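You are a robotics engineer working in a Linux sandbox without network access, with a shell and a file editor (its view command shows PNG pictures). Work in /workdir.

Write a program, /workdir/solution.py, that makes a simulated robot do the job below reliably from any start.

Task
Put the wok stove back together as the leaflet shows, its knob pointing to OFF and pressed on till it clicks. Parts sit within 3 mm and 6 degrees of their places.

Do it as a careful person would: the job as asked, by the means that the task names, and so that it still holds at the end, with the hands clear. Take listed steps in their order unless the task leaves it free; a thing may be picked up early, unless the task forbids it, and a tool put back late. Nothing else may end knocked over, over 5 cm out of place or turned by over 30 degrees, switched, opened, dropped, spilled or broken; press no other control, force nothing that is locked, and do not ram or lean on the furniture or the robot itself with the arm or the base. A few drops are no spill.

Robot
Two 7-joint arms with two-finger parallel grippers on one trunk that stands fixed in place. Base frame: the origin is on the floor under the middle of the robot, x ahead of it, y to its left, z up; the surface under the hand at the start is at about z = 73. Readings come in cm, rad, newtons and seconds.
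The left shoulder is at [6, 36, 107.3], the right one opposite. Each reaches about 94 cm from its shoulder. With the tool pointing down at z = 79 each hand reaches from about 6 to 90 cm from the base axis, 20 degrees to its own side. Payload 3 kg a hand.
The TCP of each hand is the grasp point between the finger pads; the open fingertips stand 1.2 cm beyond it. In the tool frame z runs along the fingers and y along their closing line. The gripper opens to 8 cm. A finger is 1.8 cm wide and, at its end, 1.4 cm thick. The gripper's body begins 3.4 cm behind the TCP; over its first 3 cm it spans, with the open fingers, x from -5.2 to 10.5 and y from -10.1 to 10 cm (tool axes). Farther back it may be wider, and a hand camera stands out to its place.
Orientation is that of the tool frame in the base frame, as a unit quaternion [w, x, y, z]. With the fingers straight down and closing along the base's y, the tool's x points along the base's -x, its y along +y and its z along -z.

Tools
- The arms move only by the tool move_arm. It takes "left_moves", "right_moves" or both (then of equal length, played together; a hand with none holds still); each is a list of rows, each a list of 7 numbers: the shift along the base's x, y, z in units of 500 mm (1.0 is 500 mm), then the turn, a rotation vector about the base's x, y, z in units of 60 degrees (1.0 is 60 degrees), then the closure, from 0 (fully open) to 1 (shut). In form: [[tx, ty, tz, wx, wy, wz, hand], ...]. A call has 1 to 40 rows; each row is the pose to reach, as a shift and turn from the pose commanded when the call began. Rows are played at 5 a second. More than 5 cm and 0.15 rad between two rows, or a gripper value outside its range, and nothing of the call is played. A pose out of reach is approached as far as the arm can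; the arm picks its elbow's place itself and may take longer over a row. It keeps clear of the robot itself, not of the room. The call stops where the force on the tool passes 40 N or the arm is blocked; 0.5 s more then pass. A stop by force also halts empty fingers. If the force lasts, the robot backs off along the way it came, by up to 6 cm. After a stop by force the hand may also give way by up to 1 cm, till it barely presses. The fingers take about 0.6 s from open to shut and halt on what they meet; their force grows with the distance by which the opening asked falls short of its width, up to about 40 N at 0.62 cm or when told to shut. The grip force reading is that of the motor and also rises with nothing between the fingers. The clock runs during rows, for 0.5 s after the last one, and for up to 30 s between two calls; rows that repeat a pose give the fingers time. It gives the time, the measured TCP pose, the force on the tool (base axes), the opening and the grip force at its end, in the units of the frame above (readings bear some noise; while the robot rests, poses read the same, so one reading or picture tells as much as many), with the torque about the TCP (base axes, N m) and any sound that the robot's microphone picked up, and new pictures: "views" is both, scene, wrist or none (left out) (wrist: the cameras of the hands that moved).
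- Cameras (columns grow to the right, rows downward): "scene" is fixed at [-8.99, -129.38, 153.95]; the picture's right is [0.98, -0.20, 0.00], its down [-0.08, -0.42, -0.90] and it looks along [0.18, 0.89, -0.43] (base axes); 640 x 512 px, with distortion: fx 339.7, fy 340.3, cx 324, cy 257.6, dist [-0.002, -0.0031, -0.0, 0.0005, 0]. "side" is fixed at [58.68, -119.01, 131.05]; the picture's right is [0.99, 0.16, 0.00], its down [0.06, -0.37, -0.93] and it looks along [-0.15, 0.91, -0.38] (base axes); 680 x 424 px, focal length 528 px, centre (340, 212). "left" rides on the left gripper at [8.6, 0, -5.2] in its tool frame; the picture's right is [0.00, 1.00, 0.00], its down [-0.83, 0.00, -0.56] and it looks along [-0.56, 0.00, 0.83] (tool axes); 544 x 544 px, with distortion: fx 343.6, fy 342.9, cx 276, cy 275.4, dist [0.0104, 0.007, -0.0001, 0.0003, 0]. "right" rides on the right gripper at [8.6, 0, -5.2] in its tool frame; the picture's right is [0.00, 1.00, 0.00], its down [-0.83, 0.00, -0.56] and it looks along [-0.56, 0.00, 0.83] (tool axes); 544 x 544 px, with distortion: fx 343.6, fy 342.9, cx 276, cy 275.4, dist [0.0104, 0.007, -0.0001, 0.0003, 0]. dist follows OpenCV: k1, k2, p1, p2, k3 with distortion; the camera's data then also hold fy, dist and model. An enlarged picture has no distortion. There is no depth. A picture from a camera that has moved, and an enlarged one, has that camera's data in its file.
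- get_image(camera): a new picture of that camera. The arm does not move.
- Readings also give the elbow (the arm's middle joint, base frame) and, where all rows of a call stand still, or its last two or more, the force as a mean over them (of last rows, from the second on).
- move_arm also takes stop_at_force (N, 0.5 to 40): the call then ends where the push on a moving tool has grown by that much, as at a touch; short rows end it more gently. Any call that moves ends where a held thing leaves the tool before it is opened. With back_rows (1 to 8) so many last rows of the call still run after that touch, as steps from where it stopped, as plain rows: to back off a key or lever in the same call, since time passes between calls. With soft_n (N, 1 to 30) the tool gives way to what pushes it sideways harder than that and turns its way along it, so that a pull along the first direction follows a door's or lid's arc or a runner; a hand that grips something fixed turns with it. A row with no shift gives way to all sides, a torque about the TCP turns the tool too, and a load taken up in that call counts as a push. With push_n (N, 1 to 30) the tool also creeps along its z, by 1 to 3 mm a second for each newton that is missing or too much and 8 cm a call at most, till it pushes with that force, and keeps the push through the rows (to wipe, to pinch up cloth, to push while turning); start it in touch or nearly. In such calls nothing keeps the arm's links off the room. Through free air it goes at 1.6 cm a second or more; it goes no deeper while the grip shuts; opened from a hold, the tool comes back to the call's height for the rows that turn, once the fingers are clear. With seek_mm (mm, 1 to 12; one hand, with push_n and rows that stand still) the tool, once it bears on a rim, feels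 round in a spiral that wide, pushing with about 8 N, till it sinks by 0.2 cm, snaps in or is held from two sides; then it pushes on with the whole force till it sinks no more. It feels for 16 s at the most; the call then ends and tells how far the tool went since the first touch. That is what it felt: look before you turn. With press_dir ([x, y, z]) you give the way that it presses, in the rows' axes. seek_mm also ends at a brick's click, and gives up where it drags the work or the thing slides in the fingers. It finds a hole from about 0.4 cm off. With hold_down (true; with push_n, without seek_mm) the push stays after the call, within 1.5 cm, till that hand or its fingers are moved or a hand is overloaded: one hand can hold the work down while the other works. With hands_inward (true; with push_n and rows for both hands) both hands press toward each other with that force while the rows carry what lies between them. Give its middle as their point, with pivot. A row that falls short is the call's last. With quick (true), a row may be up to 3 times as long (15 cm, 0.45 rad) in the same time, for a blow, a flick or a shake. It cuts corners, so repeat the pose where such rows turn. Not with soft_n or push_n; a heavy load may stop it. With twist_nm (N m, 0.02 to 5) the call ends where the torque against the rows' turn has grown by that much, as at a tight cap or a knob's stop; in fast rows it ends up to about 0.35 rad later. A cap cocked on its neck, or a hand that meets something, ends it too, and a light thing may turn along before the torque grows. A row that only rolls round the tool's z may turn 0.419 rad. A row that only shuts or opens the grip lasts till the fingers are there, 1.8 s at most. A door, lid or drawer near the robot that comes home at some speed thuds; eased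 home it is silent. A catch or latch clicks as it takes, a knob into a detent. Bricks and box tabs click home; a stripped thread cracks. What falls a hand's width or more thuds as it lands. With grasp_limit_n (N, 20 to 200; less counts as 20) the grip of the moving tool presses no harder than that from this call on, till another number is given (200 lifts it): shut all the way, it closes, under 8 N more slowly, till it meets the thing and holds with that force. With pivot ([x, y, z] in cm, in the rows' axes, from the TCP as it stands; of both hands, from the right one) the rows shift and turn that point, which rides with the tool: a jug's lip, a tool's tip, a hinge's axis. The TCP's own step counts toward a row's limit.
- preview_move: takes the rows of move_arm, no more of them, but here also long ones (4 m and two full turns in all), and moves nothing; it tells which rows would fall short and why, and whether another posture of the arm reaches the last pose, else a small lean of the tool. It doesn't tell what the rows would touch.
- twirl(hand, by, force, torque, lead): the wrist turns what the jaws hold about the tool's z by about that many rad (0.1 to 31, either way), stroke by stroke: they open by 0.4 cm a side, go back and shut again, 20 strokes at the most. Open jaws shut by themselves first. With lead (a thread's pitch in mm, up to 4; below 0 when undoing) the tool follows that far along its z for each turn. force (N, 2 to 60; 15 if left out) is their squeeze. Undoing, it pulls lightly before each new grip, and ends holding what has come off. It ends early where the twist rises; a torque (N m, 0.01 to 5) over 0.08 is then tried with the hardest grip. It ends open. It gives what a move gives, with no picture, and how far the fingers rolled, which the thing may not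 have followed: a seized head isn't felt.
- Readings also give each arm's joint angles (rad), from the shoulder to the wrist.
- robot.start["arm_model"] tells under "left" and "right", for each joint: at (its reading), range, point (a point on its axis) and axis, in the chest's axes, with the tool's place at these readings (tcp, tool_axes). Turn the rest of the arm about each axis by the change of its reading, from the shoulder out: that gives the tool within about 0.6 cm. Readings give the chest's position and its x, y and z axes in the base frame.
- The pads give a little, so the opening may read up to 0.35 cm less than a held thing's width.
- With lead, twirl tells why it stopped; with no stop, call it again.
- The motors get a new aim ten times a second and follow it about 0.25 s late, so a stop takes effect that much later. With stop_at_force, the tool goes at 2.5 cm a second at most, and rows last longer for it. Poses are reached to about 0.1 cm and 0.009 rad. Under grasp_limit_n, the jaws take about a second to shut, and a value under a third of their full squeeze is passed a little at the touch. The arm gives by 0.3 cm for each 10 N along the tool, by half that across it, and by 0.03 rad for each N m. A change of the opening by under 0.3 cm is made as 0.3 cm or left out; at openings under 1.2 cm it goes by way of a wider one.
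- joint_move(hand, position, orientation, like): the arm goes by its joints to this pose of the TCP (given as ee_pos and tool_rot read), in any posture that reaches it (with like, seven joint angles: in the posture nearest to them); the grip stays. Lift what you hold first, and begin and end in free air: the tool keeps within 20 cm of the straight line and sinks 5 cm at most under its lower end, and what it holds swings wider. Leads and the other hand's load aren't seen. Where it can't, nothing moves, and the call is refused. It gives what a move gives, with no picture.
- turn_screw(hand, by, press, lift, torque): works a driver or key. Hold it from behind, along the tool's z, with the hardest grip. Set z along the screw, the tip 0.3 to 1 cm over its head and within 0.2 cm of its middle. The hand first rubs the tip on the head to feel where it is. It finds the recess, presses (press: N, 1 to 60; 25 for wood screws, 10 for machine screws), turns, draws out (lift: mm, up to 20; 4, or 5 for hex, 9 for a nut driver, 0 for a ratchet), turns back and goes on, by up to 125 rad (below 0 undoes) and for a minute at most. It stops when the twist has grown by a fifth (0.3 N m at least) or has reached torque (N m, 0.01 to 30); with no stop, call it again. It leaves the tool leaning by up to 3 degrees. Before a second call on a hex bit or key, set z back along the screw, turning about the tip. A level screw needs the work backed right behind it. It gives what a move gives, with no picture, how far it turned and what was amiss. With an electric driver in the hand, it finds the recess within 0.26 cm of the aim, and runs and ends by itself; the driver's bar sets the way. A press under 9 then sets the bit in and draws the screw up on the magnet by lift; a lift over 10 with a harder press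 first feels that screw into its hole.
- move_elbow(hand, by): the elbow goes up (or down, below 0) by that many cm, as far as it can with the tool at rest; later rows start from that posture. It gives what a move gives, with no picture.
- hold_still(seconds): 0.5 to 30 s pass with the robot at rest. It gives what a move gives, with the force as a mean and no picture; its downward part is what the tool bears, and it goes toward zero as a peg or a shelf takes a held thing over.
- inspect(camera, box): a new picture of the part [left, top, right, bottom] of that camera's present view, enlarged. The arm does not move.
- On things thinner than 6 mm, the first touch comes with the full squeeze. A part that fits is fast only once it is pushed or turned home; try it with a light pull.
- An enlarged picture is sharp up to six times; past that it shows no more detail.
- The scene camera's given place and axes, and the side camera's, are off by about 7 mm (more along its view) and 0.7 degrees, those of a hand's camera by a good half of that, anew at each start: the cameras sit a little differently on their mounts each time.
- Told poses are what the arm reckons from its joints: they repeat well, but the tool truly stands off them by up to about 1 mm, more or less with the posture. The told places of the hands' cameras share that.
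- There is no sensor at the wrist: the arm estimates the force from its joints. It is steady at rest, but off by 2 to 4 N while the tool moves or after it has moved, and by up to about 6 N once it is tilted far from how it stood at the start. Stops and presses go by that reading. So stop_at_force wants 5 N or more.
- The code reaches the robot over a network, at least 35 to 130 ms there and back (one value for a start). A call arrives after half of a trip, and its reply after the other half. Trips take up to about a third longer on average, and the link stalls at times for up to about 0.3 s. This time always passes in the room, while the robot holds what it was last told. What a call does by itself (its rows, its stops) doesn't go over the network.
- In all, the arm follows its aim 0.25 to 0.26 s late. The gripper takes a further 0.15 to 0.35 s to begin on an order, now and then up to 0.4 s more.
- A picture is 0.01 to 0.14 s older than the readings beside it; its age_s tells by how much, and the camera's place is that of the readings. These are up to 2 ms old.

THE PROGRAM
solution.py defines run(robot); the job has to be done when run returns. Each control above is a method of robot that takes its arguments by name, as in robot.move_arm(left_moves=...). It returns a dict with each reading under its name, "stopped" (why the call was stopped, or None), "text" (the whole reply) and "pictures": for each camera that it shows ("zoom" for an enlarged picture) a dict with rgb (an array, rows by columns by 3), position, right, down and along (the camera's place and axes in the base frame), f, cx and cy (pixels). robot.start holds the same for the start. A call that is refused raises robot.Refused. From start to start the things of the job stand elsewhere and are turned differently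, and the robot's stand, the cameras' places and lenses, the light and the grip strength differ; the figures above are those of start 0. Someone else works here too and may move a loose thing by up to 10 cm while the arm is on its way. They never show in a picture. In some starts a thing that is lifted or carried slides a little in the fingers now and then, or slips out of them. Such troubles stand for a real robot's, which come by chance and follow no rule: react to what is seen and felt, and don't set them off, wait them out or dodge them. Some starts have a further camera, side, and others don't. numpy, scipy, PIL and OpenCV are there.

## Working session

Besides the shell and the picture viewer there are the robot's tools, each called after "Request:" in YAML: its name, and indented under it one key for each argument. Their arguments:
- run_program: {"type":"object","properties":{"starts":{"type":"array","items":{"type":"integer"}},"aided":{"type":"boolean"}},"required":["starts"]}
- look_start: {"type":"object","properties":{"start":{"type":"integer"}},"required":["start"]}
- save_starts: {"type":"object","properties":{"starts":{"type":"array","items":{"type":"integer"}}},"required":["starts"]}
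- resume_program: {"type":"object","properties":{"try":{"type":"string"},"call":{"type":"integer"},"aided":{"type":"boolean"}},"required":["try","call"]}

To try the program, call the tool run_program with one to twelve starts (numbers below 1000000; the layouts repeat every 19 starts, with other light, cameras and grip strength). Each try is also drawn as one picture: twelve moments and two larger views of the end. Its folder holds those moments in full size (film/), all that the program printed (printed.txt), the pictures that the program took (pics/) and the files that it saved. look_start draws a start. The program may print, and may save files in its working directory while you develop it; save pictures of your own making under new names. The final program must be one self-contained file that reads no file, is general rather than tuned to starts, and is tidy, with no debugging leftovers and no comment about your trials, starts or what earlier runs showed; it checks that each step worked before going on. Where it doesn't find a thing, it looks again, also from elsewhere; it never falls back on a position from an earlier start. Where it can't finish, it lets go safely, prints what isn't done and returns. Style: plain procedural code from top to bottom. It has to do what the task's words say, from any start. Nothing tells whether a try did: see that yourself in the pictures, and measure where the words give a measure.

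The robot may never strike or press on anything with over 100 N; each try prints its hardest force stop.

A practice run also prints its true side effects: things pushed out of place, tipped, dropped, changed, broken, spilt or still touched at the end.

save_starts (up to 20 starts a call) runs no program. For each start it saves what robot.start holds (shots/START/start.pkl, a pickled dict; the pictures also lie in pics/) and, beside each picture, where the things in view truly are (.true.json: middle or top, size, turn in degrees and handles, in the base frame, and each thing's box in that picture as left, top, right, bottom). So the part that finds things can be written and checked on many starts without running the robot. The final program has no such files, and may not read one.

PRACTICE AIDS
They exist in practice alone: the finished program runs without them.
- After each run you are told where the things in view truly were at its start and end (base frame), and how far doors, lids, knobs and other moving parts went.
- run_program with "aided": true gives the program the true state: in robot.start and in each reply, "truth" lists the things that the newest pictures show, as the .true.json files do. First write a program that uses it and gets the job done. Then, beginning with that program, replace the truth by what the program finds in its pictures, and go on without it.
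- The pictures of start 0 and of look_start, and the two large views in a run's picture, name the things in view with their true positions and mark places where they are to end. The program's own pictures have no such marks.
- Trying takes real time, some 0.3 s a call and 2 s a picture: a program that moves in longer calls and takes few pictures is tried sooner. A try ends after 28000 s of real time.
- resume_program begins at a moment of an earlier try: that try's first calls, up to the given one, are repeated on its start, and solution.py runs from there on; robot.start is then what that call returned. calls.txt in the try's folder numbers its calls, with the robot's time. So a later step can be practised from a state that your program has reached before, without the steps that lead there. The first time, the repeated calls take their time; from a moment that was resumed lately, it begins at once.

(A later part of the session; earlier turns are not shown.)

```bash
cd /workdir; python3 -c "
import json,pickle
for s in range(19):
    d=json.load(open('shots/%d/pics/000_scene.true.json'%s))
    st=pickle.load(open('shots/%d/start.pkl'%s,'rb'))
    print('---',s,st['left_ee_pos'],st['right_ee_pos'],st['left_tool_rot'],st['right_tool_rot'],st['chest position'],st['chest axes'][0],list(st['pictures']))
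    for t in d['things']:
        print('  ',t['name'].ljust(20),t['centre'],t['size'],t['yaw'],t['tilt'],t['foot_top_z'],{k:v for k,v in t.items() if k not in ('name','centre','size','yaw','tilt','foot_top_z','box')} or '')
"
```

```text
--- 0 [50.25, 18.45, 110.29] [64.33, -26.95, 103.68] [0.0, 0.0, 1.0, 0.0] [0.001, 0.0, 1.0, 0.001] [-0.01, 0.0, 107.31] [1.0, 0.0004, 0.0] ['scene', 'right', 'left', 'side']
   drip pan             [78.1, 34.7, 75.0] [16.4, 16.4, 1.7] -81.0 0 [74.2, 75.9] 
   burner base          [77.8, -22.5, 76.5] [10.4, 10.4, 4.7] -90.0 0 [74.2, 78.9] 
   flame ring           [77.8, -35.5, 74.9] [10.4, 10.4, 1.4] -90.0 0 [74.2, 75.6] 
   ring cap             [63.8, -35.5, 74.9] [10.8, 10.8, 1.4] -90.0 0 [74.2, 75.6] 
   burner crown         [67.7, -23.9, 75.5] [4.1, 4.1, 2.6] -13.0 0 [74.2, 76.8] 
   centre cap           [49.0, -16.9, 74.0] [4.7, 4.7, 1.6] 98.0 13 [72.6, 75.4] 
   wok support          [58.6, 34.0, 78.8] [5.6, 1.0, 9.2] 0.0 0 [74.2, 83.4] 
   wok support          [58.6, 28.5, 78.8] [5.6, 1.0, 9.2] 0.0 0 [74.2, 83.4] 
   wok support          [58.6, 23.0, 78.8] [5.6, 1.0, 9.2] 0.0 0 [74.2, 83.4] 
   wok support          [58.6, 17.5, 78.8] [5.6, 1.0, 9.2] 0.0 0 [74.2, 83.4] 
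   gas knob             [46.9, -31.5, 74.2] [3.8, 3.8, 2.4] 93.0 0 [73.0, 75.4] 
   wok stove            [67.9, -2.0, 78.6] [26.0, 29.2, 8.8] -90.0 0 [74.2, 83.0] 
   stove leaflet        [94.3, -32.0, 86.3] [42.0, 19.3, 26.5] -90.0 0 [73.0, 99.5] 
   blue draining board  [67.3, -2.0, 74.5] [80.0, 34.0, 3.0] -90.0 0 [73.0, 76.0] 
--- 1 [60.0, 35.73, 110.16] [52.92, -21.55, 104.26] [0.0, 0.0, 1.0, 0.0] [0.0, 0.0, 1.0, 0.0] [0.0, -0.01, 107.28] [1.0, 0.0, 0.0] ['scene', 'right', 'left', 'side']
   drip pan             [79.8, 38.3, 75.0] [16.4, 16.4, 1.7] -118.0 0 [74.2, 75.9] 
   burner base          [82.8, -17.5, 76.5] [10.4, 10.4, 4.7] -90.0 0 [74.2, 78.9] 
   flame ring           [82.8, -30.5, 74.9] [10.4, 10.4, 1.4] -90.0 0 [74.2, 75.6] 
   ring cap             [68.8, -30.5, 74.9] [10.8, 10.8, 1.4] -90.0 0 [74.2, 75.6] 
   burner crown         [71.3, -17.5, 75.5] [4.1, 4.1, 2.6] -90.0 0 [74.2, 76.8] 
   centre cap           [52.3, 2.2, 73.8] [4.7, 4.7, 1.6] 167.0 0 [73.0, 74.6] 
   wok support          [63.6, 39.0, 78.8] [5.6, 1.0, 9.2] 0.0 0 [74.2, 83.4] 
   wok support          [63.6, 33.5, 78.8] [5.6, 1.0, 9.2] 0.0 0 [74.2, 83.4] 
   wok support          [63.6, 28.0, 78.8] [5.6, 1.0, 9.2] 0.0 0 [74.2, 83.4] 
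   wok support          [63.6, 22.5, 78.8] [5.6, 1.0, 9.2] 0.0 0 [74.2, 83.4] 
   gas knob             [59.2, -33.0, 75.4] [3.8, 3.8, 2.4] 15.0 0 [74.2, 76.6] 
   wok stove            [72.9, 3.0, 78.6] [26.0, 29.2, 8.8] -90.0 0 [74.2, 83.0] 
   blue draining board  [72.3, 3.0, 74.5] [80.0, 34.0, 3.0] -90.0 0 [73.0, 76.0] 
--- 2 [58.05, 22.5, 110.34] [45.66, -25.45, 108.65] [0.0, 0.0, 1.0, 0.0] [0.0, 0.0, 1.0, 0.0] [-0.01, 0.01, 107.31] [1.0, 0.0004, 0.0] ['scene', 'right', 'left', 'side']
   drip pan             [72.4, 22.4, 75.0] [16.4, 16.4, 1.7] 85.0 0 [74.2, 75.9] 
   burner base          [77.8, -22.5, 76.5] [10.4, 10.4, 4.7] -90.0 0 [74.2, 78.9] 
   flame ring           [77.8, -35.5, 74.9] [10.4, 10.4, 1.4] -90.0 0 [74.2, 75.6] 
   ring cap             [62.6, -39.6, 74.9] [10.8, 10.8, 1.4] -85.0 0 [74.2, 75.6] 
   burner crown         [66.3, -22.5, 75.5] [4.1, 4.1, 2.6] -90.0 0 [74.2, 76.8] 
   centre cap           [48.9, -21.0, 74.0] [4.7, 4.7, 1.6] -147.0 13 [72.5, 75.5] 
   wok support          [58.6, 34.0, 78.8] [5.6, 1.0, 9.2] 0.0 0 [74.2, 83.4] 
   wok support          [58.6, 28.5, 78.8] [5.6, 1.0, 9.2] 0.0 0 [74.2, 83.4] 
   wok support          [58.6, 23.0, 78.8] [5.6, 1.0, 9.2] 0.0 0 [74.2, 83.4] 
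   wok support          [58.6, 17.5, 78.8] [5.6, 1.0, 9.2] 0.0 0 [74.2, 83.4] 
   gas knob             [48.2, -31.4, 74.2] [3.8, 3.8, 2.4] 57.0 0 [73.0, 75.4] 
   wok stove            [67.9, -2.0, 78.6] [26.0, 29.2, 8.8] -90.0 0 [74.2, 83.0] 
--- 3 [52.98, 19.26, 111.47] [50.34, -21.29, 102.91] [0.0, 0.0, 1.0, 0.0] [0.0, 0.0, 1.0, 0.0] [0.01, 0.01, 107.3] [1.0, 0.0, 0.0] ['scene', 'right', 'left', 'side']
   drip pan             [82.8, 24.6, 75.0] [16.4, 16.4, 1.7] -32.0 0 [74.2, 75.9] 
   burner base          [77.8, -22.5, 76.5] [10.4, 10.4, 4.7] -90.0 0 [74.2, 78.9] 
   flame ring           [75.2, -37.0, 74.9] [10.4, 10.4, 1.4] -27.0 0 [74.2, 75.6] 
   ring cap             [59.8, -43.5, 74.5] [10.8, 10.8, 1.4] -19.0 14 [72.2, 76.9] 
   burner crown         [67.5, -21.7, 75.5] [4.1, 4.1, 2.6] 74.0 0 [74.2, 76.8] 
   centre cap           [48.9, -8.8, 74.0] [4.7, 4.7, 1.6] 120.0 13 [72.5, 75.5] 
   wok support          [58.6, 34.0, 78.8] [5.6, 1.0, 9.2] 0.0 0 [74.2, 83.4] 
   wok support          [58.6, 28.5, 78.8] [5.6, 1.0, 9.2] 0.0 0 [74.2, 83.4] 
   wok support          [58.6, 23.0, 78.8] [5.6, 1.0, 9.2] 0.0 0 [74.2, 83.4] 
   wok support          [58.6, 17.5, 78.8] [5.6, 1.0, 9.2] 0.0 0 [74.2, 83.4] 
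   gas knob             [53.3, -29.0, 75.4] [3.8, 3.8, 2.4] 5.0 0 [74.2, 76.6] 
   wok stove            [67.9, -2.0, 78.6] [26.0, 29.2, 8.8] -90.0 0 [74.2, 83.0] 
   blue draining board  [67.3, -2.0, 74.5] [80.0, 34.0, 3.0] -90.0 0 [73.0, 76.0] 
--- 4 [47.18, 26.94, 105.75] [59.42, -20.1, 105.2] [0.0, 0.0, 1.0, 0.0] [-0.001, 0.001, 1.0, 0.0] [0.01, -0.01, 107.29] [1.0, 0.0004, 0.0] ['scene', 'right', 'left', 'side']
   drip pan             [75.8, 33.9, 75.0] [16.4, 16.4, 1.7] -172.0 0 [74.2, 75.9] 
   burner base          [77.8, -22.5, 76.5] [10.4, 10.4, 4.7] -90.0 0 [74.2, 78.9] 
   flame ring           [77.8, -35.5, 74.9] [10.4, 10.4, 1.4] -90.0 0 [74.2, 75.6] 
   ring cap             [60.4, -27.4, 74.9] [10.8, 10.8, 1.4] -20.0 0 [74.2, 75.6] 
   burner crown         [87.0, -3.8, 74.3] [4.1, 4.1, 2.6] -168.0 0 [73.0, 75.6] 
   centre cap           [48.8, -8.0, 74.0] [4.7, 4.7, 1.6] -47.0 12 [72.5, 75.5] 
   wok support          [58.6, 34.0, 78.8] [5.6, 1.0, 9.2] 0.0 0 [74.2, 83.4] 
   wok support          [58.6, 28.5, 78.8] [5.6, 1.0, 9.2] 0.0 0 [74.2, 83.4] 
   wok support          [58.6, 23.0, 78.8] [5.6, 1.0, 9.2] 0.0 0 [74.2, 83.4] 
   wok support          [58.6, 17.5, 78.8] [5.6, 1.0, 9.2] 0.0 0 [74.2, 83.4] 
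   gas knob             [47.0, -26.7, 74.2] [3.8, 3.8, 2.4] 165.0 0 [73.0, 75.4] 
   wok stove            [67.9, -2.0, 78.6] [26.0, 29.2, 8.8] -90.0 0 [74.2, 83.0] 
   blue draining board  [67.3, -2.0, 74.5] [80.0, 34.0, 3.0] -90.0 0 [73.0, 76.0] 
   stove leaflet        [94.3, -32.0, 86.3] [42.0, 19.3, 26.5] -90.0 0 [73.0, 99.5] 
--- 5 [64.39, 27.29, 107.43] [53.67, -14.01, 109.75] [0.0, 0.0, 1.0, 0.0] [0.0, 0.0, 1.0, 0.0] [0.0, -0.01, 107.31] [1.0, 0.0004, 0.0] ['scene', 'right', 'left', 'side']
   drip pan             [82.8, 34.3, 75.0] [16.4, 16.4, 1.7] -15.0 0 [74.2, 75.9] 
   burner base          [87.8, -17.5, 76.5] [10.4, 10.4, 4.7] -90.0 0 [74.2, 78.9] 
   flame ring           [87.8, -30.5, 74.9] [10.4, 10.4, 1.4] -90.0 0 [74.2, 75.6] 
   ring cap             [71.7, -38.0, 74.6] [10.8, 10.8, 1.4] -89.0 16 [72.5, 76.8] 
   burner crown         [78.4, -14.8, 75.5] [4.1, 4.1, 2.6] 89.0 0 [74.2, 76.8] 
   centre cap           [58.9, 5.4, 74.0] [4.7, 4.7, 1.6] -60.0 13 [72.5, 75.5] 
   wok support          [68.6, 39.0, 78.8] [5.6, 1.0, 9.2] 0.0 0 [74.2, 83.4] 
   wok support          [68.6, 33.5, 78.8] [5.6, 1.0, 9.2] 0.0 0 [74.2, 83.4] 
   wok support          [68.6, 28.0, 78.8] [5.6, 1.0, 9.2] 0.0 0 [74.2, 83.4] 
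   wok support          [68.6, 22.5, 78.8] [5.6, 1.0, 9.2] 0.0 0 [74.2, 83.4] 
   gas knob             [62.4, -25.2, 75.4] [3.8, 3.8, 2.4] 91.0 0 [74.2, 76.6] 
   wok stove            [77.9, 3.0, 78.6] [26.0, 29.2, 8.8] -90.0 0 [74.2, 83.0] 
   blue draining board  [77.3, 3.0, 74.5] [80.0, 34.0, 3.0] -90.0 0 [73.0, 76.0] 
--- 6 [56.81, 27.8, 106.62] [57.71, -26.18, 104.32] [0.0, 0.0, 1.0, -0.001] [0.0, -0.002, 1.0, -0.001] [0.01, 0.0, 107.29] [1.0, 0.0004, 0.0] ['scene', 'right', 'left', 'side']
   drip pan             [86.8, 32.9, 75.0] [16.4, 16.4, 1.7] 107.0 0 [74.2, 75.9] 
   burner base          [82.8, -17.5, 76.5] [10.4, 10.4, 4.7] -90.0 0 [74.2, 78.9] 
   flame ring           [82.8, -30.5, 74.9] [10.4, 10.4, 1.4] -90.0 0 [74.2, 75.6] 
   ring cap             [68.8, -30.5, 74.9] [10.8, 10.8, 1.4] -90.0 0 [74.2, 75.6] 
   burner crown         [73.4, -15.3, 75.5] [4.1, 4.1, 2.6] 25.0 0 [74.2, 76.8] 
   centre cap           [51.5, -17.3, 73.8] [4.7, 4.7, 1.6] -69.0 0 [73.0, 74.6] 
   wok support          [63.6, 39.0, 78.8] [5.6, 1.0, 9.2] 0.0 0 [74.2, 83.4] 
   wok support          [63.6, 33.5, 78.8] [5.6, 1.0, 9.2] 0.0 0 [74.2, 83.4] 
   wok support          [63.6, 28.0, 78.8] [5.6, 1.0, 9.2] 0.0 0 [74.2, 83.4] 
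   wok support          [63.6, 22.5, 78.8] [5.6, 1.0, 9.2] 0.0 0 [74.2, 83.4] 
   gas knob             [53.4, -26.4, 74.8] [3.8, 3.8, 2.4] 58.0 22 [72.7, 76.8] 
   wok stove            [72.9, 3.0, 78.6] [26.0, 29.2, 8.8] -90.0 0 [74.2, 83.0] 
   blue draining board  [72.3, 3.0, 74.5] [80.0, 34.0, 3.0] -90.0 0 [73.0, 76.0] 
--- 7 [54.59, 34.11, 108.7] [60.05, -25.63, 105.71] [0.001, 0.0, 1.0, 0.0] [0.0, 0.0, 1.0, 0.0] [0.01, 0.0, 107.31] [1.0, 0.0004, 0.0] ['scene', 'right', 'left', 'side']
   drip pan             [81.6, 40.1, 75.0] [16.4, 16.4, 1.7] 118.0 0 [74.2, 75.9] 
   burner base          [82.8, -17.5, 76.5] [10.4, 10.4, 4.7] -90.0 0 [74.2, 78.9] 
   flame ring           [82.8, -30.5, 74.9] [10.4, 10.4, 1.4] -90.0 0 [74.2, 75.6] 
   ring cap             [68.8, -30.5, 74.9] [10.8, 10.8, 1.4] -90.0 0 [74.2, 75.6] 
   burner crown         [71.3, -17.5, 75.5] [4.1, 4.1, 2.6] -90.0 0 [74.2, 76.8] 
   centre cap           [50.1, -16.6, 73.8] [4.7, 4.7, 1.6] -161.0 0 [73.0, 74.6] 
   wok support          [63.6, 39.0, 78.8] [5.6, 1.0, 9.2] 0.0 0 [74.2, 83.4] 
   wok support          [63.6, 33.5, 78.8] [5.6, 1.0, 9.2] 0.0 0 [74.2, 83.4] 
   wok support          [63.6, 28.0, 78.8] [5.6, 1.0, 9.2] 0.0 0 [74.2, 83.4] 
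   wok support          [63.6, 22.5, 78.8] [5.6, 1.0, 9.2] 0.0 0 [74.2, 83.4] 
   gas knob             [56.3, -26.0, 75.4] [3.8, 3.8, 2.4] 23.0 0 [74.2, 76.6] 
   wok stove            [72.9, 3.0, 78.6] [26.0, 29.2, 8.8] -90.0 0 [74.2, 83.0] 
   blue draining board  [72.3, 3.0, 74.5] [80.0, 34.0, 3.0] -90.0 0 [73.0, 76.0] 
--- 8 [54.03, 21.53, 104.82] [49.28, -25.24, 107.39] [0.001, 0.0, 1.0, 0.001] [0.0, 0.0, 1.0, 0.0] [-0.01, -0.01, 107.29] [1.0, 0.0004, 0.0] ['scene', 'right', 'left', 'side']
   drip pan             [75.2, 35.0, 75.0] [16.4, 16.4, 1.7] -49.0 0 [74.2, 75.9] 
   burner base          [77.8, -22.5, 76.5] [10.4, 10.4, 4.7] -90.0 0 [74.2, 78.9] 
   flame ring           [77.8, -35.5, 74.9] [10.4, 10.4, 1.4] -90.0 0 [74.2, 75.6] 
   ring cap             [63.8, -35.5, 74.9] [10.8, 10.8, 1.4] -90.0 0 [74.2, 75.6] 
   burner crown         [66.6, -24.9, 75.5] [4.1, 4.1, 2.6] -178.0 0 [74.2, 76.8] 
   centre cap           [45.6, -20.7, 73.8] [4.7, 4.7, 1.6] 0.0 0 [73.0, 74.6] 
   wok support          [58.6, 34.0, 78.8] [5.6, 1.0, 9.2] 0.0 0 [74.2, 83.4] 
   wok support          [58.6, 28.5, 78.8] [5.6, 1.0, 9.2] 0.0 0 [74.2, 83.4] 
   wok support          [58.6, 23.0, 78.8] [5.6, 1.0, 9.2] 0.0 0 [74.2, 83.4] 
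   wok support          [58.6, 17.5, 78.8] [5.6, 1.0, 9.2] 0.0 0 [74.2, 83.4] 
   gas knob             [54.0, -38.1, 75.4] [3.8, 3.8, 2.4] -108.0 0 [74.2, 76.6] 
   wok stove            [67.9, -2.0, 78.6] [26.0, 29.2, 8.8] -90.0 0 [74.2, 83.0] 
   blue draining board  [67.3, -2.0, 74.5] [80.0, 34.0, 3.0] -90.0 0 [73.0, 76.0] 
--- 9 [43.14, 31.49, 102.9] [61.08, -14.75, 105.48] [-0.002, -0.001, 1.0, 0.0] [0.0, 0.0, 1.0, 0.0] [0.01, -0.0, 107.32] [1.0, 0.0004, 0.0] ['scene', 'right', 'left', 'side']
   drip pan             [73.2, 37.6, 75.0] [16.4, 16.4, 1.7] 14.0 0 [74.2, 75.9] 
   burner base          [77.8, -12.5, 76.5] [10.4, 10.4, 4.7] -90.0 0 [74.2, 78.9] 
   flame ring           [76.0, -27.4, 74.9] [10.4, 10.4, 1.4] -4.0 0 [74.2, 75.6] 
   ring cap             [63.8, -25.5, 74.9] [10.8, 10.8, 1.4] -90.0 0 [74.2, 75.6] 
   burner crown         [66.3, -12.5, 75.5] [4.1, 4.1, 2.6] -90.0 0 [74.2, 76.8] 
   centre cap           [52.5, -10.4, 75.0] [4.7, 4.7, 1.6] -32.0 0 [74.2, 75.8] 
   wok support          [58.6, 44.0, 78.8] [5.6, 1.0, 9.2] 0.0 0 [74.2, 83.4] 
   wok support          [58.6, 38.5, 78.8] [5.6, 1.0, 9.2] 0.0 0 [74.2, 83.4] 
   wok support          [58.6, 33.0, 78.8] [5.6, 1.0, 9.2] 0.0 0 [74.2, 83.4] 
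   wok support          [58.6, 27.5, 78.8] [5.6, 1.0, 9.2] 0.0 0 [74.2, 83.4] 
   gas knob             [45.3, -18.6, 74.2] [3.8, 3.8, 2.4] -124.0 0 [73.0, 75.4] 
   wok stove            [67.9, 8.0, 78.6] [26.0, 29.2, 8.8] -90.0 0 [74.2, 83.0] 
   blue draining board  [67.3, 8.0, 74.5] [80.0, 34.0, 3.0] -90.0 0 [73.0, 76.0] 
   stove leaflet        [94.3, -22.0, 86.3] [42.0, 19.3, 26.5] -90.0 0 [73.0, 99.5] 
--- 10 [59.17, 34.12, 110.03] [51.39, -18.26, 101.86] [0.001, -0.001, 1.0, 0.0] [0.0, 0.0, 1.0, 0.0] [-0.0, 0.01, 107.3] [1.0, 0.0004, 0.0] ['scene', 'right', 'left', 'side']
   drip pan             [83.3, 33.9, 75.0] [16.4, 16.4, 1.7] 151.0 0 [74.2, 75.9] 
   burner base          [82.8, -17.5, 76.5] [10.4, 10.4, 4.7] -90.0 0 [74.2, 78.9] 
   flame ring           [82.8, -30.5, 74.9] [10.4, 10.4, 1.4] -90.0 0 [74.2, 75.6] 
   ring cap             [68.8, -30.5, 74.9] [10.8, 10.8, 1.4] -90.0 0 [74.2, 75.6] 
   burner crown         [71.3, -17.5, 75.5] [4.1, 4.1, 2.6] -90.0 0 [74.2, 76.8] 
   centre cap           [64.0, -14.1, 75.0] [4.7, 4.7, 1.6] -4.0 0 [74.2, 75.8] 
   wok support          [63.6, 39.0, 78.8] [5.6, 1.0, 9.2] 0.0 0 [74.2, 83.4] 
   wok support          [63.6, 33.5, 78.8] [5.6, 1.0, 9.2] 0.0 0 [74.2, 83.4] 
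   wok support          [63.6, 28.0, 78.8] [5.6, 1.0, 9.2] 0.0 0 [74.2, 83.4] 
   wok support          [63.6, 22.5, 78.8] [5.6, 1.0, 9.2] 0.0 0 [74.2, 83.4] 
   gas knob             [54.0, -34.9, 74.9] [3.8, 3.8, 2.4] -99.0 26 [72.9, 76.9] 
   wok stove            [72.9, 3.0, 78.6] [26.0, 29.2, 8.8] -90.0 0 [74.2, 83.0] 
   blue draining board  [72.3, 3.0, 74.5] [80.0, 34.0, 3.0] -90.0 0 [73.0, 76.0] 
--- 11 [57.71, 27.72, 110.74] [59.23, -18.12, 110.99] [0.0, 0.0, 1.0, 0.0] [0.0, -0.001, 1.0, 0.0] [-0.0, 0.0, 107.3] [1.0, 0.0004, 0.0] ['scene', 'right', 'left', 'side']
   drip pan             [80.9, 41.5, 75.0] [16.4, 16.4, 1.7] 93.0 0 [74.2, 75.9] 
   burner base          [77.8, -12.5, 76.5] [10.4, 10.4, 4.7] -90.0 0 [74.2, 78.9] 
   flame ring           [76.5, -28.0, 74.9] [10.4, 10.4, 1.4] 9.0 0 [74.2, 75.6] 
   ring cap             [61.5, -25.5, 74.9] [10.8, 10.8, 1.4] -113.0 0 [74.2, 75.6] 
   burner crown         [66.3, -12.5, 75.5] [4.1, 4.1, 2.6] -90.0 0 [74.2, 76.8] 
   centre cap           [54.3, -13.8, 75.0] [4.7, 4.7, 1.6] -88.0 0 [74.2, 75.8] 
   wok support          [58.6, 44.0, 78.8] [5.6, 1.0, 9.2] 0.0 0 [74.2, 83.4] 
   wok support          [58.6, 38.5, 78.8] [5.6, 1.0, 9.2] 0.0 0 [74.2, 83.4] 
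   wok support          [58.6, 33.0, 78.8] [5.6, 1.0, 9.2] 0.0 0 [74.2, 83.4] 
   wok support          [58.6, 27.5, 78.8] [5.6, 1.0, 9.2] 0.0 0 [74.2, 83.4] 
   gas knob             [48.2, -28.1, 74.2] [3.8, 3.8, 2.4] 139.0 0 [73.0, 75.4] 
   wok stove            [67.9, 8.0, 78.6] [26.0, 29.2, 8.8] -90.0 0 [74.2, 83.0] 
   blue draining board  [67.3, 8.0, 74.5] [80.0, 34.0, 3.0] -90.0 0 [73.0, 76.0] 
--- 12 [56.4, 23.44, 104.42] [53.71, -28.88, 107.16] [0.001, -0.001, 1.0, 0.0] [0.0, -0.001, 1.0, 0.0] [-0.0, 0.01, 107.31] [1.0, 0.0004, 0.0] ['scene', 'right', 'left', 'side']
   drip pan             [84.0, 24.2, 75.0] [16.4, 16.4, 1.7] 45.0 0 [74.2, 75.9] 
   burner base          [77.8, -22.5, 76.5] [10.4, 10.4, 4.7] -90.0 0 [74.2, 78.9] 
   flame ring           [77.8, -35.5, 74.9] [10.4, 10.4, 1.4] -90.0 0 [74.2, 75.6] 
   ring cap             [62.3, -43.8, 74.5] [10.8, 10.8, 1.4] -77.0 13 [72.3, 76.6] 
   burner crown         [66.3, -22.5, 75.5] [4.1, 4.1, 2.6] -90.0 0 [74.2, 76.8] 
   centre cap           [49.1, -24.7, 74.0] [4.7, 4.7, 1.6] -151.0 14 [72.5, 75.5] 
   wok support          [58.6, 34.0, 78.8] [5.6, 1.0, 9.2] 0.0 0 [74.2, 83.4] 
   wok support          [58.6, 28.5, 78.8] [5.6, 1.0, 9.2] 0.0 0 [74.2, 83.4] 
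   wok support          [58.6, 23.0, 78.8] [5.6, 1.0, 9.2] 0.0 0 [74.2, 83.4] 
   wok support          [58.6, 17.5, 78.8] [5.6, 1.0, 9.2] 0.0 0 [74.2, 83.4] 
   gas knob             [59.0, -32.8, 75.4] [3.8, 3.8, 2.4] 43.0 0 [74.2, 76.6] 
   wok stove            [67.9, -2.0, 78.6] [26.0, 29.2, 8.8] -90.0 0 [74.2, 83.0] 
   blue draining board  [67.3, -2.0, 74.5] [80.0, 34.0, 3.0] -90.0 0 [73.0, 76.0] 
--- 13 [61.69, 29.91, 109.69] [56.56, -17.61, 102.18] [0.0, 0.0, 1.0, 0.0] [0.001, -0.002, 1.0, 0.0] [0.01, 0.0, 107.31] [1.0, 0.0004, 0.0] ['scene', 'right', 'left', 'side']
   drip pan             [88.1, 38.6, 75.0] [16.4, 16.4, 1.7] 3.0 0 [74.2, 75.9] 
   burner base          [82.8, -12.5, 76.5] [10.4, 10.4, 4.7] -90.0 0 [74.2, 78.9] 
   flame ring           [82.8, -25.5, 74.9] [10.4, 10.4, 1.4] -90.0 0 [74.2, 75.6] 
   ring cap             [68.8, -32.5, 74.8] [10.8, 10.8, 1.4] -12.0 19 [72.0, 77.5] 
   burner crown         [73.6, -13.5, 75.5] [4.1, 4.1, 2.6] 17.0 0 [74.2, 76.8] 
   centre cap           [53.7, 7.1, 74.0] [4.7, 4.7, 1.6] -59.0 12 [72.5, 75.4] 
   wok support          [63.6, 44.0, 78.8] [5.6, 1.0, 9.2] 0.0 0 [74.2, 83.4] 
   wok support          [63.6, 38.5, 78.8] [5.6, 1.0, 9.2] 0.0 0 [74.2, 83.4] 
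   wok support          [63.6, 33.0, 78.8] [5.6, 1.0, 9.2] 0.0 0 [74.2, 83.4] 
   wok support          [63.6, 27.5, 78.8] [5.6, 1.0, 9.2] 0.0 0 [74.2, 83.4] 
   gas knob             [63.2, -22.0, 75.4] [3.8, 3.8, 2.4] 68.0 0 [74.2, 76.6] 
   wok stove            [72.9, 8.0, 78.6] [26.0, 29.2, 8.8] -90.0 0 [74.2, 83.0] 
   blue draining board  [72.3, 8.0, 74.5] [80.0, 34.0, 3.0] -90.0 0 [73.0, 76.0] 
--- 14 [52.79, 20.83, 104.62] [51.93, -21.97, 110.91] [0.0, 0.0, 1.0, 0.0] [0.0, 0.0, 1.0, 0.0] [0.02, -0.01, 107.31] [1.0, 0.0, 0.0] ['scene', 'right', 'left', 'side']
   drip pan             [76.8, 33.9, 75.0] [16.4, 16.4, 1.7] -122.0 0 [74.2, 75.9] 
   burner base          [77.8, -22.5, 76.5] [10.4, 10.4, 4.7] -90.0 0 [74.2, 78.9] 
   flame ring           [77.8, -35.5, 74.9] [10.4, 10.4, 1.4] -90.0 0 [74.2, 75.6] 
   ring cap             [63.8, -35.5, 74.9] [10.8, 10.8, 1.4] -90.0 0 [74.2, 75.6] 
   burner crown         [66.3, -22.5, 75.5] [4.1, 4.1, 2.6] -90.0 0 [74.2, 76.8] 
   centre cap           [49.0, -6.6, 74.0] [4.7, 4.7, 1.6] -88.0 13 [72.6, 75.3] 
   wok support          [58.6, 34.0, 78.8] [5.6, 1.0, 9.2] 0.0 0 [74.2, 83.4] 
   wok support          [58.6, 28.5, 78.8] [5.6, 1.0, 9.2] 0.0 0 [74.2, 83.4] 
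   wok support          [58.6, 23.0, 78.8] [5.6, 1.0, 9.2] 0.0 0 [74.2, 83.4] 
   wok support          [58.6, 17.5, 78.8] [5.6, 1.0, 9.2] 0.0 0 [74.2, 83.4] 
   gas knob             [46.6, -28.6, 74.2] [3.8, 3.8, 2.4] 144.0 0 [73.0, 75.4] 
   wok stove            [67.9, -2.0, 78.6] [26.0, 29.2, 8.8] -90.0 0 [74.2, 83.0] 
   blue draining board  [67.3, -2.0, 74.5] [80.0, 34.0, 3.0] -90.0 0 [73.0, 76.0] 
--- 15 [64.19, 25.94, 109.12] [59.46, -31.54, 102.45] [0.0, 0.0, 1.0, 0.0] [0.0, 0.0, 1.0, 0.0] [-0.01, 0.01, 107.29] [1.0, 0.0, 0.0] ['scene', 'right', 'left', 'side']
   drip pan             [85.2, 23.5, 74.9] [16.4, 16.4, 1.7] -159.0 8 [72.6, 77.2] 
   burner base          [77.8, -22.5, 76.5] [10.4, 10.4, 4.7] -90.0 0 [74.2, 78.9] 
   flame ring           [76.3, -37.4, 74.9] [10.4, 10.4, 1.4] 149.0 0 [74.2, 75.6] 
   ring cap             [60.2, -43.2, 74.6] [10.8, 10.8, 1.4] -26.0 15 [72.0, 77.2] 
   burner crown         [68.1, -20.7, 75.5] [4.1, 4.1, 2.6] -179.0 0 [74.2, 76.8] 
   centre cap           [48.8, 6.8, 74.0] [4.7, 4.7, 1.6] 43.0 12 [72.5, 75.5] 
   wok support          [58.6, 34.0, 78.8] [5.6, 1.0, 9.2] 0.0 0 [74.2, 83.4] 
   wok support          [58.6, 28.5, 78.8] [5.6, 1.0, 9.2] 0.0 0 [74.2, 83.4] 
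   wok support          [58.6, 23.0, 78.8] [5.6, 1.0, 9.2] 0.0 0 [74.2, 83.4] 
   wok support          [58.6, 17.5, 78.8] [5.6, 1.0, 9.2] 0.0 0 [74.2, 83.4] 
   gas knob             [54.3, -26.6, 75.4] [3.8, 3.8, 2.4] -81.0 0 [74.2, 76.6] 
   wok stove            [67.9, -2.0, 78.6] [26.0, 29.2, 8.8] -90.0 0 [74.2, 83.0] 
   stove leaflet        [94.3, -32.0, 86.3] [42.0, 19.3, 26.5] -90.0 0 [73.0, 99.5] 
   blue draining board  [67.3, -2.0, 74.5] [80.0, 34.0, 3.0] -90.0 0 [73.0, 76.0] 
--- 16 [52.35, 17.91, 104.68] [48.22, -18.07, 105.0] [0.0, 0.0, 1.0, 0.0] [0.001, 0.0, 1.0, 0.001] [0.0, 0.02, 107.29] [1.0, 0.0004, 0.0] ['scene', 'right', 'left', 'side']
   drip pan             [81.2, 24.0, 75.0] [16.4, 16.4, 1.7] 47.0 0 [74.2, 75.9] 
   burner base          [77.8, -22.5, 76.5] [10.4, 10.4, 4.7] -90.0 0 [74.2, 78.9] 
   flame ring           [77.0, -40.8, 74.9] [10.4, 10.4, 1.4] 79.0 0 [74.2, 75.6] 
   ring cap             [61.3, -43.3, 74.6] [10.8, 10.8, 1.4] 21.0 15 [72.1, 77.0] 
   burner crown         [66.3, -22.5, 75.5] [4.1, 4.1, 2.6] -90.0 0 [74.2, 76.8] 
   centre cap           [49.2, -25.0, 74.4] [4.7, 4.7, 1.6] 92.0 35 [72.4, 76.5] 
   wok support          [58.6, 34.0, 78.8] [5.6, 1.0, 9.2] 0.0 0 [74.2, 83.4] 
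   wok support          [58.6, 28.5, 78.8] [5.6, 1.0, 9.2] 0.0 0 [74.2, 83.4] 
   wok support          [58.6, 23.0, 78.8] [5.6, 1.0, 9.2] 0.0 0 [74.2, 83.4] 
   wok support          [58.6, 17.5, 78.8] [5.6, 1.0, 9.2] 0.0 0 [74.2, 83.4] 
   gas knob             [57.0, -31.0, 75.4] [3.8, 3.8, 2.4] 60.0 0 [74.2, 76.6] 
   wok stove            [67.9, -2.0, 78.6] [26.0, 29.2, 8.8] -90.0 0 [74.2, 83.0] 
   blue draining board  [67.3, -2.0, 74.5] [80.0, 34.0, 3.0] -90.0 0 [73.0, 76.0] 
--- 17 [59.88, 30.65, 110.58] [59.02, -24.9, 106.56] [-0.001, 0.0, 1.0, 0.001] [0.0, -0.001, 1.0, 0.0] [0.0, -0.01, 107.29] [1.0, 0.0004, 0.0] ['scene', 'right', 'left', 'side']
   drip pan             [78.0, 34.6, 75.0] [16.4, 16.4, 1.7] -22.0 0 [74.2, 75.9] 
   burner base          [77.8, -17.5, 76.5] [10.4, 10.4, 4.7] -90.0 0 [74.2, 78.9] 
   flame ring           [77.8, -30.5, 74.9] [10.4, 10.4, 1.4] -90.0 0 [74.2, 75.6] 
   ring cap             [63.8, -30.5, 74.9] [10.8, 10.8, 1.4] -90.0 0 [74.2, 75.6] 
   burner crown         [67.8, -14.9, 75.5] [4.1, 4.1, 2.6] 151.0 0 [74.2, 76.8] 
   centre cap           [53.8, -18.7, 75.0] [4.7, 4.7, 1.6] -47.0 0 [74.2, 75.8] 
   wok support          [58.6, 39.0, 78.8] [5.6, 1.0, 9.2] 0.0 0 [74.2, 83.4] 
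   wok support          [58.6, 33.5, 78.8] [5.6, 1.0, 9.2] 0.0 0 [74.2, 83.4] 
   wok support          [58.6, 28.0, 78.8] [5.6, 1.0, 9.2] 0.0 0 [74.2, 83.4] 
   wok support          [58.6, 22.5, 78.8] [5.6, 1.0, 9.2] 0.0 0 [74.2, 83.4] 
   gas knob             [54.0, -33.6, 75.4] [3.8, 3.8, 2.4] 27.0 0 [74.2, 76.6] 
   wok stove            [67.9, 3.0, 78.6] [26.0, 29.2, 8.8] -90.0 0 [74.2, 83.0] 
   stove leaflet        [94.3, -27.0, 86.3] [42.0, 19.3, 26.5] -90.0 0 [73.0, 99.5] 
   blue draining board  [67.3, 3.0, 74.5] [80.0, 34.0, 3.0] -90.0 0 [73.0, 76.0] 
--- 18 [57.7, 28.55, 106.19] [53.34, -28.08, 103.84] [0.0, 0.0, 1.0, 0.0] [0.0, 0.0, 1.0, 0.0] [0.0, 0.0, 107.3] [1.0, 0.0, 0.0] ['scene', 'right', 'left', 'side']
   drip pan             [77.6, 35.3, 75.0] [16.4, 16.4, 1.7] -50.0 0 [74.2, 75.9] 
   burner base          [77.8, -22.5, 76.5] [10.4, 10.4, 4.7] -90.0 0 [74.2, 78.9] 
   flame ring           [76.4, -42.7, 74.8] [10.4, 10.4, 1.4] 175.0 12 [72.9, 76.6] 
   ring cap             [63.8, -35.5, 74.9] [10.8, 10.8, 1.4] -90.0 0 [74.2, 75.6] 
   burner crown         [66.3, -22.5, 75.5] [4.1, 4.1, 2.6] -90.0 0 [74.2, 76.8] 
   centre cap           [53.3, -21.8, 75.0] [4.7, 4.7, 1.6] -11.0 0 [74.2, 75.8] 
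   wok support          [58.6, 34.0, 78.8] [5.6, 1.0, 9.2] 0.0 0 [74.2, 83.4] 
   wok support          [58.6, 28.5, 78.8] [5.6, 1.0, 9.2] 0.0 0 [74.2, 83.4] 
   wok support          [58.6, 23.0, 78.8] [5.6, 1.0, 9.2] 0.0 0 [74.2, 83.4] 
   wok support          [58.6, 17.5, 78.8] [5.6, 1.0, 9.2] 0.0 0 [74.2, 83.4] 
   gas knob             [48.2, -32.0, 74.2] [3.8, 3.8, 2.4] 165.0 0 [73.0, 75.4] 
   wok stove            [67.9, -2.0, 78.6] [26.0, 29.2, 8.8] -90.0 0 [74.2, 83.0] 
   blue draining board  [67.3, -2.0, 74.5] [80.0, 34.0, 3.0] -90.0 0 [73.0, 76.0] 
```

```bash
mkdir -p /workdir/dev; cd /workdir; cat > dev/lib0.py <<'EOF'
import numpy as np, cv2, pickle
from scipy.spatial.transform import Rotation as Rot
from PIL import Image
S = {}
def quatR(q): return Rot.from_quat([q[1],q[2],q[3],q[0]]).as_matrix()
DOWN = np.diag([-1.,1,-1])
def Rz(d): return Rot.from_euler('z',d,degrees=True).as_matrix()
def Ry(d): return Rot.from_euler('y',d,degrees=True).as_matrix()
def Rx(d): return Rot.from_euler('x',d,degrees=True).as_matrix()
def init(robot):
    S['robot']=robot; S['last']=robot.start
    for h in ('left','right'):
        S[h]=dict(p=np.array(robot.start[h+'_ee_pos']),R=quatR(robot.start[h+'_tool_rot']),g=1-robot.start[h+'_opening']/8)
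        S[h]['g']=float(np.clip(S[h]['g'],0,1))
def go(h,p=None,R=None,g=None,step=4.5,hold=1,**kw):
    st=S[h]
    p=st['p'] if p is None else np.array(p,float); R=st['R'] if R is None else R; g=st['g'] if g is None else g
    d=p-st['p']; w=Rot.from_matrix(R@st['R'].T).as_rotvec()
    n=max(1,int(np.ceil(max(np.linalg.norm(d)/step,np.linalg.norm(w)/0.14))))
    rows=[list(d*k/n/50)+list(w*k/n/(np.pi/3))+[g] for k in range(1,n+1)]
    rows+= [rows[-1]]*hold
    r=S['robot'].move_arm(**{h+'_moves':[[float(x) for x in row] for row in rows]},**kw)
    st.update(p=p,R=R,g=g)
    if r['stopped']:
        print('stopped',r['stopped'])
        st.update(p=np.array(r[h+'_ee_pos']),R=quatR(r[h+'_tool_rot']))
    S['last']=r
    return r
def save(name,pic):
    Image.fromarray(pic['rgb']).save(name+'.png')
    pickle.dump(pic,open(name+'.pkl','wb'))
def campose(target,dist,yaw=0,pitch=0):
    """tool pose so that the camera looks at target from dist; pitch 0 = fingers down; -34: camera straight down"""
    R=Rz(yaw)@Ry(-pitch)@DOWN
    along=R@np.array([-0.5628,0,0.8266])
    c=np.array(target)-along*dist
    return c-R@np.array([8.6,0,-5.2]),R
EOF
cat dev/lib0.py > solution.py; cat >> solution.py <<'EOF'
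def run(robot):
    init(robot)
    p,R=campose([93,-32,87],42,0,25)
    print(p)
    r=go('right',p,R); print(r['text'])
    pic=robot.get_image(camera='right')
    print(pic.keys())
    save('leaf',pic['pictures']['right'])
    k=0
    for y in (60,170,280):
        for x in (90,180,270,360):
            z=robot.inspect(camera='right',box=[x,y,x+130,y+130])
            save('leaf_z%d'%k,z['pictures']['zoom']); k+=1
    print(z['text'],{a:b for a,b in z['pictures']['zoom'].items() if a!='rgb'},z['pictures']['zoom']['rgb'].shape)
EOF
```

```text
(no output)
```

Request:
run_program:
  starts: [0]
  aided: true

```text
start 0: the program ran to its end; ended at 4 s after 14 calls; force stops 0; side effects: none; picture: runs/002_start0/film.png
truly, at the start (base frame, cm): drip pan middle [78.1, 34.7, 75.0], turned -81.0 degrees; burner base middle [77.8, -22.5, 76.5], turned -90.0 degrees; flame ring middle [77.8, -35.5, 74.9], turned -90.0 degrees; ring cap middle [63.8, -35.5, 74.9], turned -90.0 degrees; burner crown middle [67.7, -23.9, 75.5], turned -13.0 degrees; centre cap middle [49.0, -16.9, 74.0], turned 98.0 degrees; wok support middle [58.6, 34.0, 78.8], turned 0.0 degrees; wok support middle [58.6, 28.5, 78.8], turned 0.0 degrees; wok support middle [58.6, 23.0, 78.8], turned 0.0 degrees; wok support middle [58.6, 17.5, 78.8], turned 0.0 degrees; gas knob middle [46.9, -31.5, 74.2], turned 93.0 degrees; wok stove middle [67.9, -2.0, 78.6], turned -90.0 degrees; stove leaflet middle [94.3, -32.0, 86.3], turned -90.0 degrees; blue draining board middle [67.3, -2.0, 74.5], turned -90.0 degrees
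truly, at the end (base frame, cm): drip pan middle [78.1, 34.7, 75.0], turned -81.0 degrees; burner base middle [77.8, -22.5, 76.5], turned -90.0 degrees; flame ring middle [77.8, -35.5, 74.9], turned -90.0 degrees; ring cap middle [63.8, -35.5, 74.9], turned -90.0 degrees; burner crown middle [67.7, -23.9, 75.5], turned -13.0 degrees; centre cap middle [49.0, -16.9, 74.0], turned 98.0 degrees; wok support middle [58.6, 34.0, 78.8], turned 0.0 degrees; wok support middle [58.6, 28.5, 78.8], turned 0.0 degrees; wok support middle [58.6, 23.0, 78.8], turned 0.0 degrees; wok support middle [58.6, 17.5, 78.8], turned 0.0 degrees; gas knob middle [46.9, -31.5, 74.2], turned 93.0 degrees; stove leaflet middle [94.3, -32.0, 86.3], turned -90.0 degrees; wok stove middle [67.9, -2.0, 78.6], turned -90.0 degrees
[ 66.89679827 -32.         107.39650384]
clock: 1.6
left_ee_pos: [50.25, 18.45, 110.29]
left_tool_rot: [0.0, 0.0, 1.0, 0.0]
left_force: [-0.3, 0.3, 0.1]
left_moment: [-0.11, 0.01, 0.03]
left_opening: 7.99
left_grip_force: 0.0
left_joint angles: [0.248, -0.239, 0.122, 2.251, 0.031, 1.129, 0.353]
left_elbow: [6.21, 34.9, 139.88]
right_ee_pos: [66.85, -32.04, 107.47]
right_tool_rot: [0.214, -0.001, 0.977, -0.001]
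right_force: [-0.7, 1.5, -1.5]
right_moment: [-0.27, -0.02, -0.16]
right_opening: 7.99
right_grip_force: 0.1
right_joint angles: [0.051, 0.01, 0.017, 2.197, -0.063, 0.504, 0.112]
right_elbow: [14.49, -35.4, 138.8]
right joints allow a turn about the tool's z of: [1.92, -3.665]
chest position: [-0.01, 0.0, 107.31]
chest axes: [[1.0, -0.0001, 0.0], [0.0001, 1.0, 0.0], [0.0, 0.0, 1.0]]
dict_keys(['stopped', 'text', 'taken', 'truth', 'pictures'])
4.19 times; it has an f, cx and cy of its own {'position': array([ 56.8 , -32.02, 108.46]), 'right': array([-0.0027,  1.    , -0.004 ]), 'down': array([0.5163, 0.0049, 0.8564]), 'along': array([ 8.564e-01,  3.000e-04, -5.163e-01]), 'f': 1439.1, 'cx': -349.2, 'cy': -19.4, 'age_s': 0.025} (544, 544, 3)
```

```bash
cd /workdir; ls -R runs/002_start0 | head -70; cat runs/002_start0/calls.txt; cd runs/002_start0; python3 -c "
from PIL import Image
Image.open('leaf.png').rotate(180).resize((1088,1088),Image.LANCZOS).save('/tmp/a.png')"
```

```text
runs/002_start0:
calls.txt
film
film.png
leaf.pkl
leaf.png
leaf_z0.pkl
leaf_z0.png
leaf_z1.pkl
leaf_z1.png
leaf_z10.pkl
leaf_z10.png
leaf_z11.pkl
leaf_z11.png
leaf_z2.pkl
leaf_z2.png
leaf_z3.pkl
leaf_z3.png
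leaf_z4.pkl
leaf_z4.png
leaf_z5.pkl
leaf_z5.png
leaf_z6.pkl
leaf_z6.png
leaf_z7.pkl
leaf_z7.png
leaf_z8.pkl
leaf_z8.png
leaf_z9.pkl
leaf_z9.png
pics
printed.txt
solution.py

runs/002_start0/film:
00_0s.png
01_0s.png
02_0s.png
03_0s.png
04_0s.png
05_0s.png
06_4s.png
07_4s.png
08_4s.png
09_4s.png
10_4s.png
11_4s.png

runs/002_start0/pics:
000_left.json
000_left.png
000_right.json
000_right.png
000_scene.json
000_scene.png
000_side.json
000_side.png
002_right.json
002_right.png
003_zoom.json
003_zoom.png
004_zoom.json
004_zoom.png
005_zoom.json
005_zoom.png
006_zoom.json
006_zoom.png
007_zoom.json
007_zoom.png
008_zoom.json
1 1.6 s move_arm
2 1.6 s get_image
3 1.8 s inspect
4 2.1 s inspect
5 2.3 s inspect
6 2.5 s inspect
7 2.7 s inspect
8 3.0 s inspect
9 3.2 s inspect
10 3.4 s inspect
11 3.6 s inspect
12 3.8 s inspect
13 4.0 s inspect
14 4.2 s inspect
```

View /tmp/a.png

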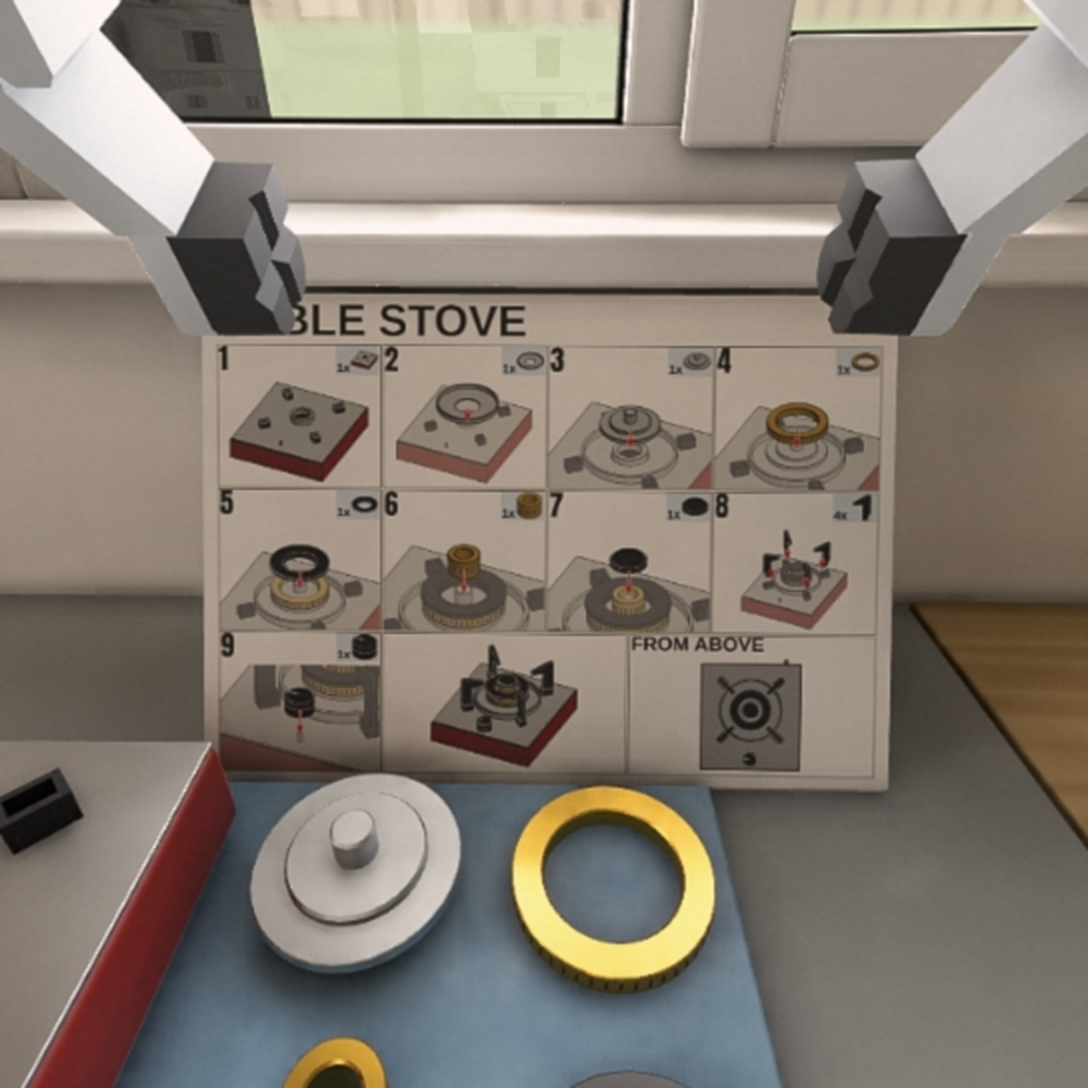

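```bash
cd /workdir; cat dev/lib0.py > solution.py; cat >> solution.py <<'EOF'
def zoom(h,name,target,half):
    pic=S['robot'].get_image(camera=h)['pictures'][h]
    d=np.array(target)-pic['position']; z=d@pic['along']
    u=pic['cx']+pic['f']*(d@pic['right'])/z; v=pic['cy']+pic['f']*(d@pic['down'])/z; s=max(46,half*pic['f']/z)
    box=[int(max(0,u-s)),int(max(0,v-s)),int(min(544,u+s)),int(min(544,v+s))]
    save(name,S['robot'].inspect(camera=h,box=box)['pictures']['zoom'])
def run(robot):
    init(robot)
    p,R=campose([93,-32,87],42,0,25)
    r=go('right',p,R)
    for k,box in enumerate([[100,150,235,235],[225,150,360,235],[340,150,440,235],[100,222,190,305],[100,290,280,380],[270,290,440,380],[180,222,360,305]]):
        save('leaf_z%d'%k,robot.inspect(camera='right',box=box)['pictures']['zoom'])
    T={t['name']:t['centre'] for t in robot.start['truth']}
    for n,half in (('burner base',7),('flame ring',7),('ring cap',7),('burner crown',3.5),('centre cap',3.5),('gas knob',3.5)):
        p,R=campose(T[n],26,0,0); go('right',p,R); zoom('right',n.replace(' ','_')+'_a',T[n],half)
    p,R=campose(T['gas knob'],26,0,-30); go('right',p,R); zoom('right','gas_knob_b',T['gas knob'],3.5)
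    p,R=campose(T['centre cap'],26,0,-30); go('right',p,R); zoom('right','centre_cap_b',T['centre cap'],3.5)
    go('right',[50,-25,105],DOWN)
    p,R=campose([68,-2,81],36,0,-30); go('right',p,R); save('stove_top',robot.get_image(camera='right')['pictures']['right'])
    zoom('right','stove_spindle',[56.5,-2,81],6)
    zoom('right','stove_mid',[70,-2,81],12)
    p,R=campose([57,-2,81],22,0,10); go('right',p,R); zoom('right','stove_spindle_b',[56.5,-2,81],3)
    save('stove_front',robot.get_image(camera='right')['pictures']['right'])
    go('right',[50,-25,105],DOWN)
    p,R=campose(T['drip pan'],28,0,0); go('left',p,R); zoom('left','pan_a',T['drip pan'],10)
    p,R=campose([58.6,34,79],26,-60,15); go('left',p,R); zoom('left','supp_a',[58.6,32,79],8)
    p,R=campose([58.6,34,79],30,-90,30); go('left',p,R); zoom('left','supp_b',[58.6,34,79],6)
EOF
```

```text
(no output)
```

Request:
run_program:
  starts: [0]
  aided: true

```text
start 0: the program ran to its end; ended at 35 s after 53 calls; force stops 0; side effects: none; picture: runs/003_start0/film.png
truly, at the start (base frame, cm): drip pan middle [78.1, 34.7, 75.0], turned -81.0 degrees; burner base middle [77.8, -22.5, 76.5], turned -90.0 degrees; flame ring middle [77.8, -35.5, 74.9], turned -90.0 degrees; ring cap middle [63.8, -35.5, 74.9], turned -90.0 degrees; burner crown middle [67.7, -23.9, 75.5], turned -13.0 degrees; centre cap middle [49.0, -16.9, 74.0], turned 98.0 degrees; wok support middle [58.6, 34.0, 78.8], turned 0.0 degrees; wok support middle [58.6, 28.5, 78.8], turned 0.0 degrees; wok support middle [58.6, 23.0, 78.8], turned 0.0 degrees; wok support middle [58.6, 17.5, 78.8], turned 0.0 degrees; gas knob middle [46.9, -31.5, 74.2], turned 93.0 degrees; wok stove middle [67.9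, -2.0, 78.6], turned -90.0 degrees; stove leaflet middle [94.3, -32.0, 86.3], turned -90.0 degrees; blue draining board middle [67.3, -2.0, 74.5], turned -90.0 degrees
truly, at the end (base frame, cm): drip pan middle [78.1, 34.7, 75.0], turned -81.0 degrees; burner base middle [77.8, -22.5, 76.5], turned -90.0 degrees; flame ring middle [77.8, -35.5, 74.9], turned -90.0 degrees; ring cap middle [63.8, -35.5, 74.9], turned -90.0 degrees; burner crown middle [67.7, -23.9, 75.5], turned -13.0 degrees; centre cap middle [49.0, -16.9, 74.0], turned 98.0 degrees; wok support middle [58.6, 34.0, 78.8], turned 0.0 degrees; wok support middle [58.6, 28.5, 78.8], turned 0.0 degrees; wok support middle [58.6, 23.0, 78.8], turned 0.0 degrees; wok support middle [58.6, 17.5, 78.8], turned 0.0 degrees; gas knob middle [46.9, -31.5, 74.2], turned 93.0 degrees; wok stove middle [67.9, -2.0, 78.6], turned -90.0 degrees
```

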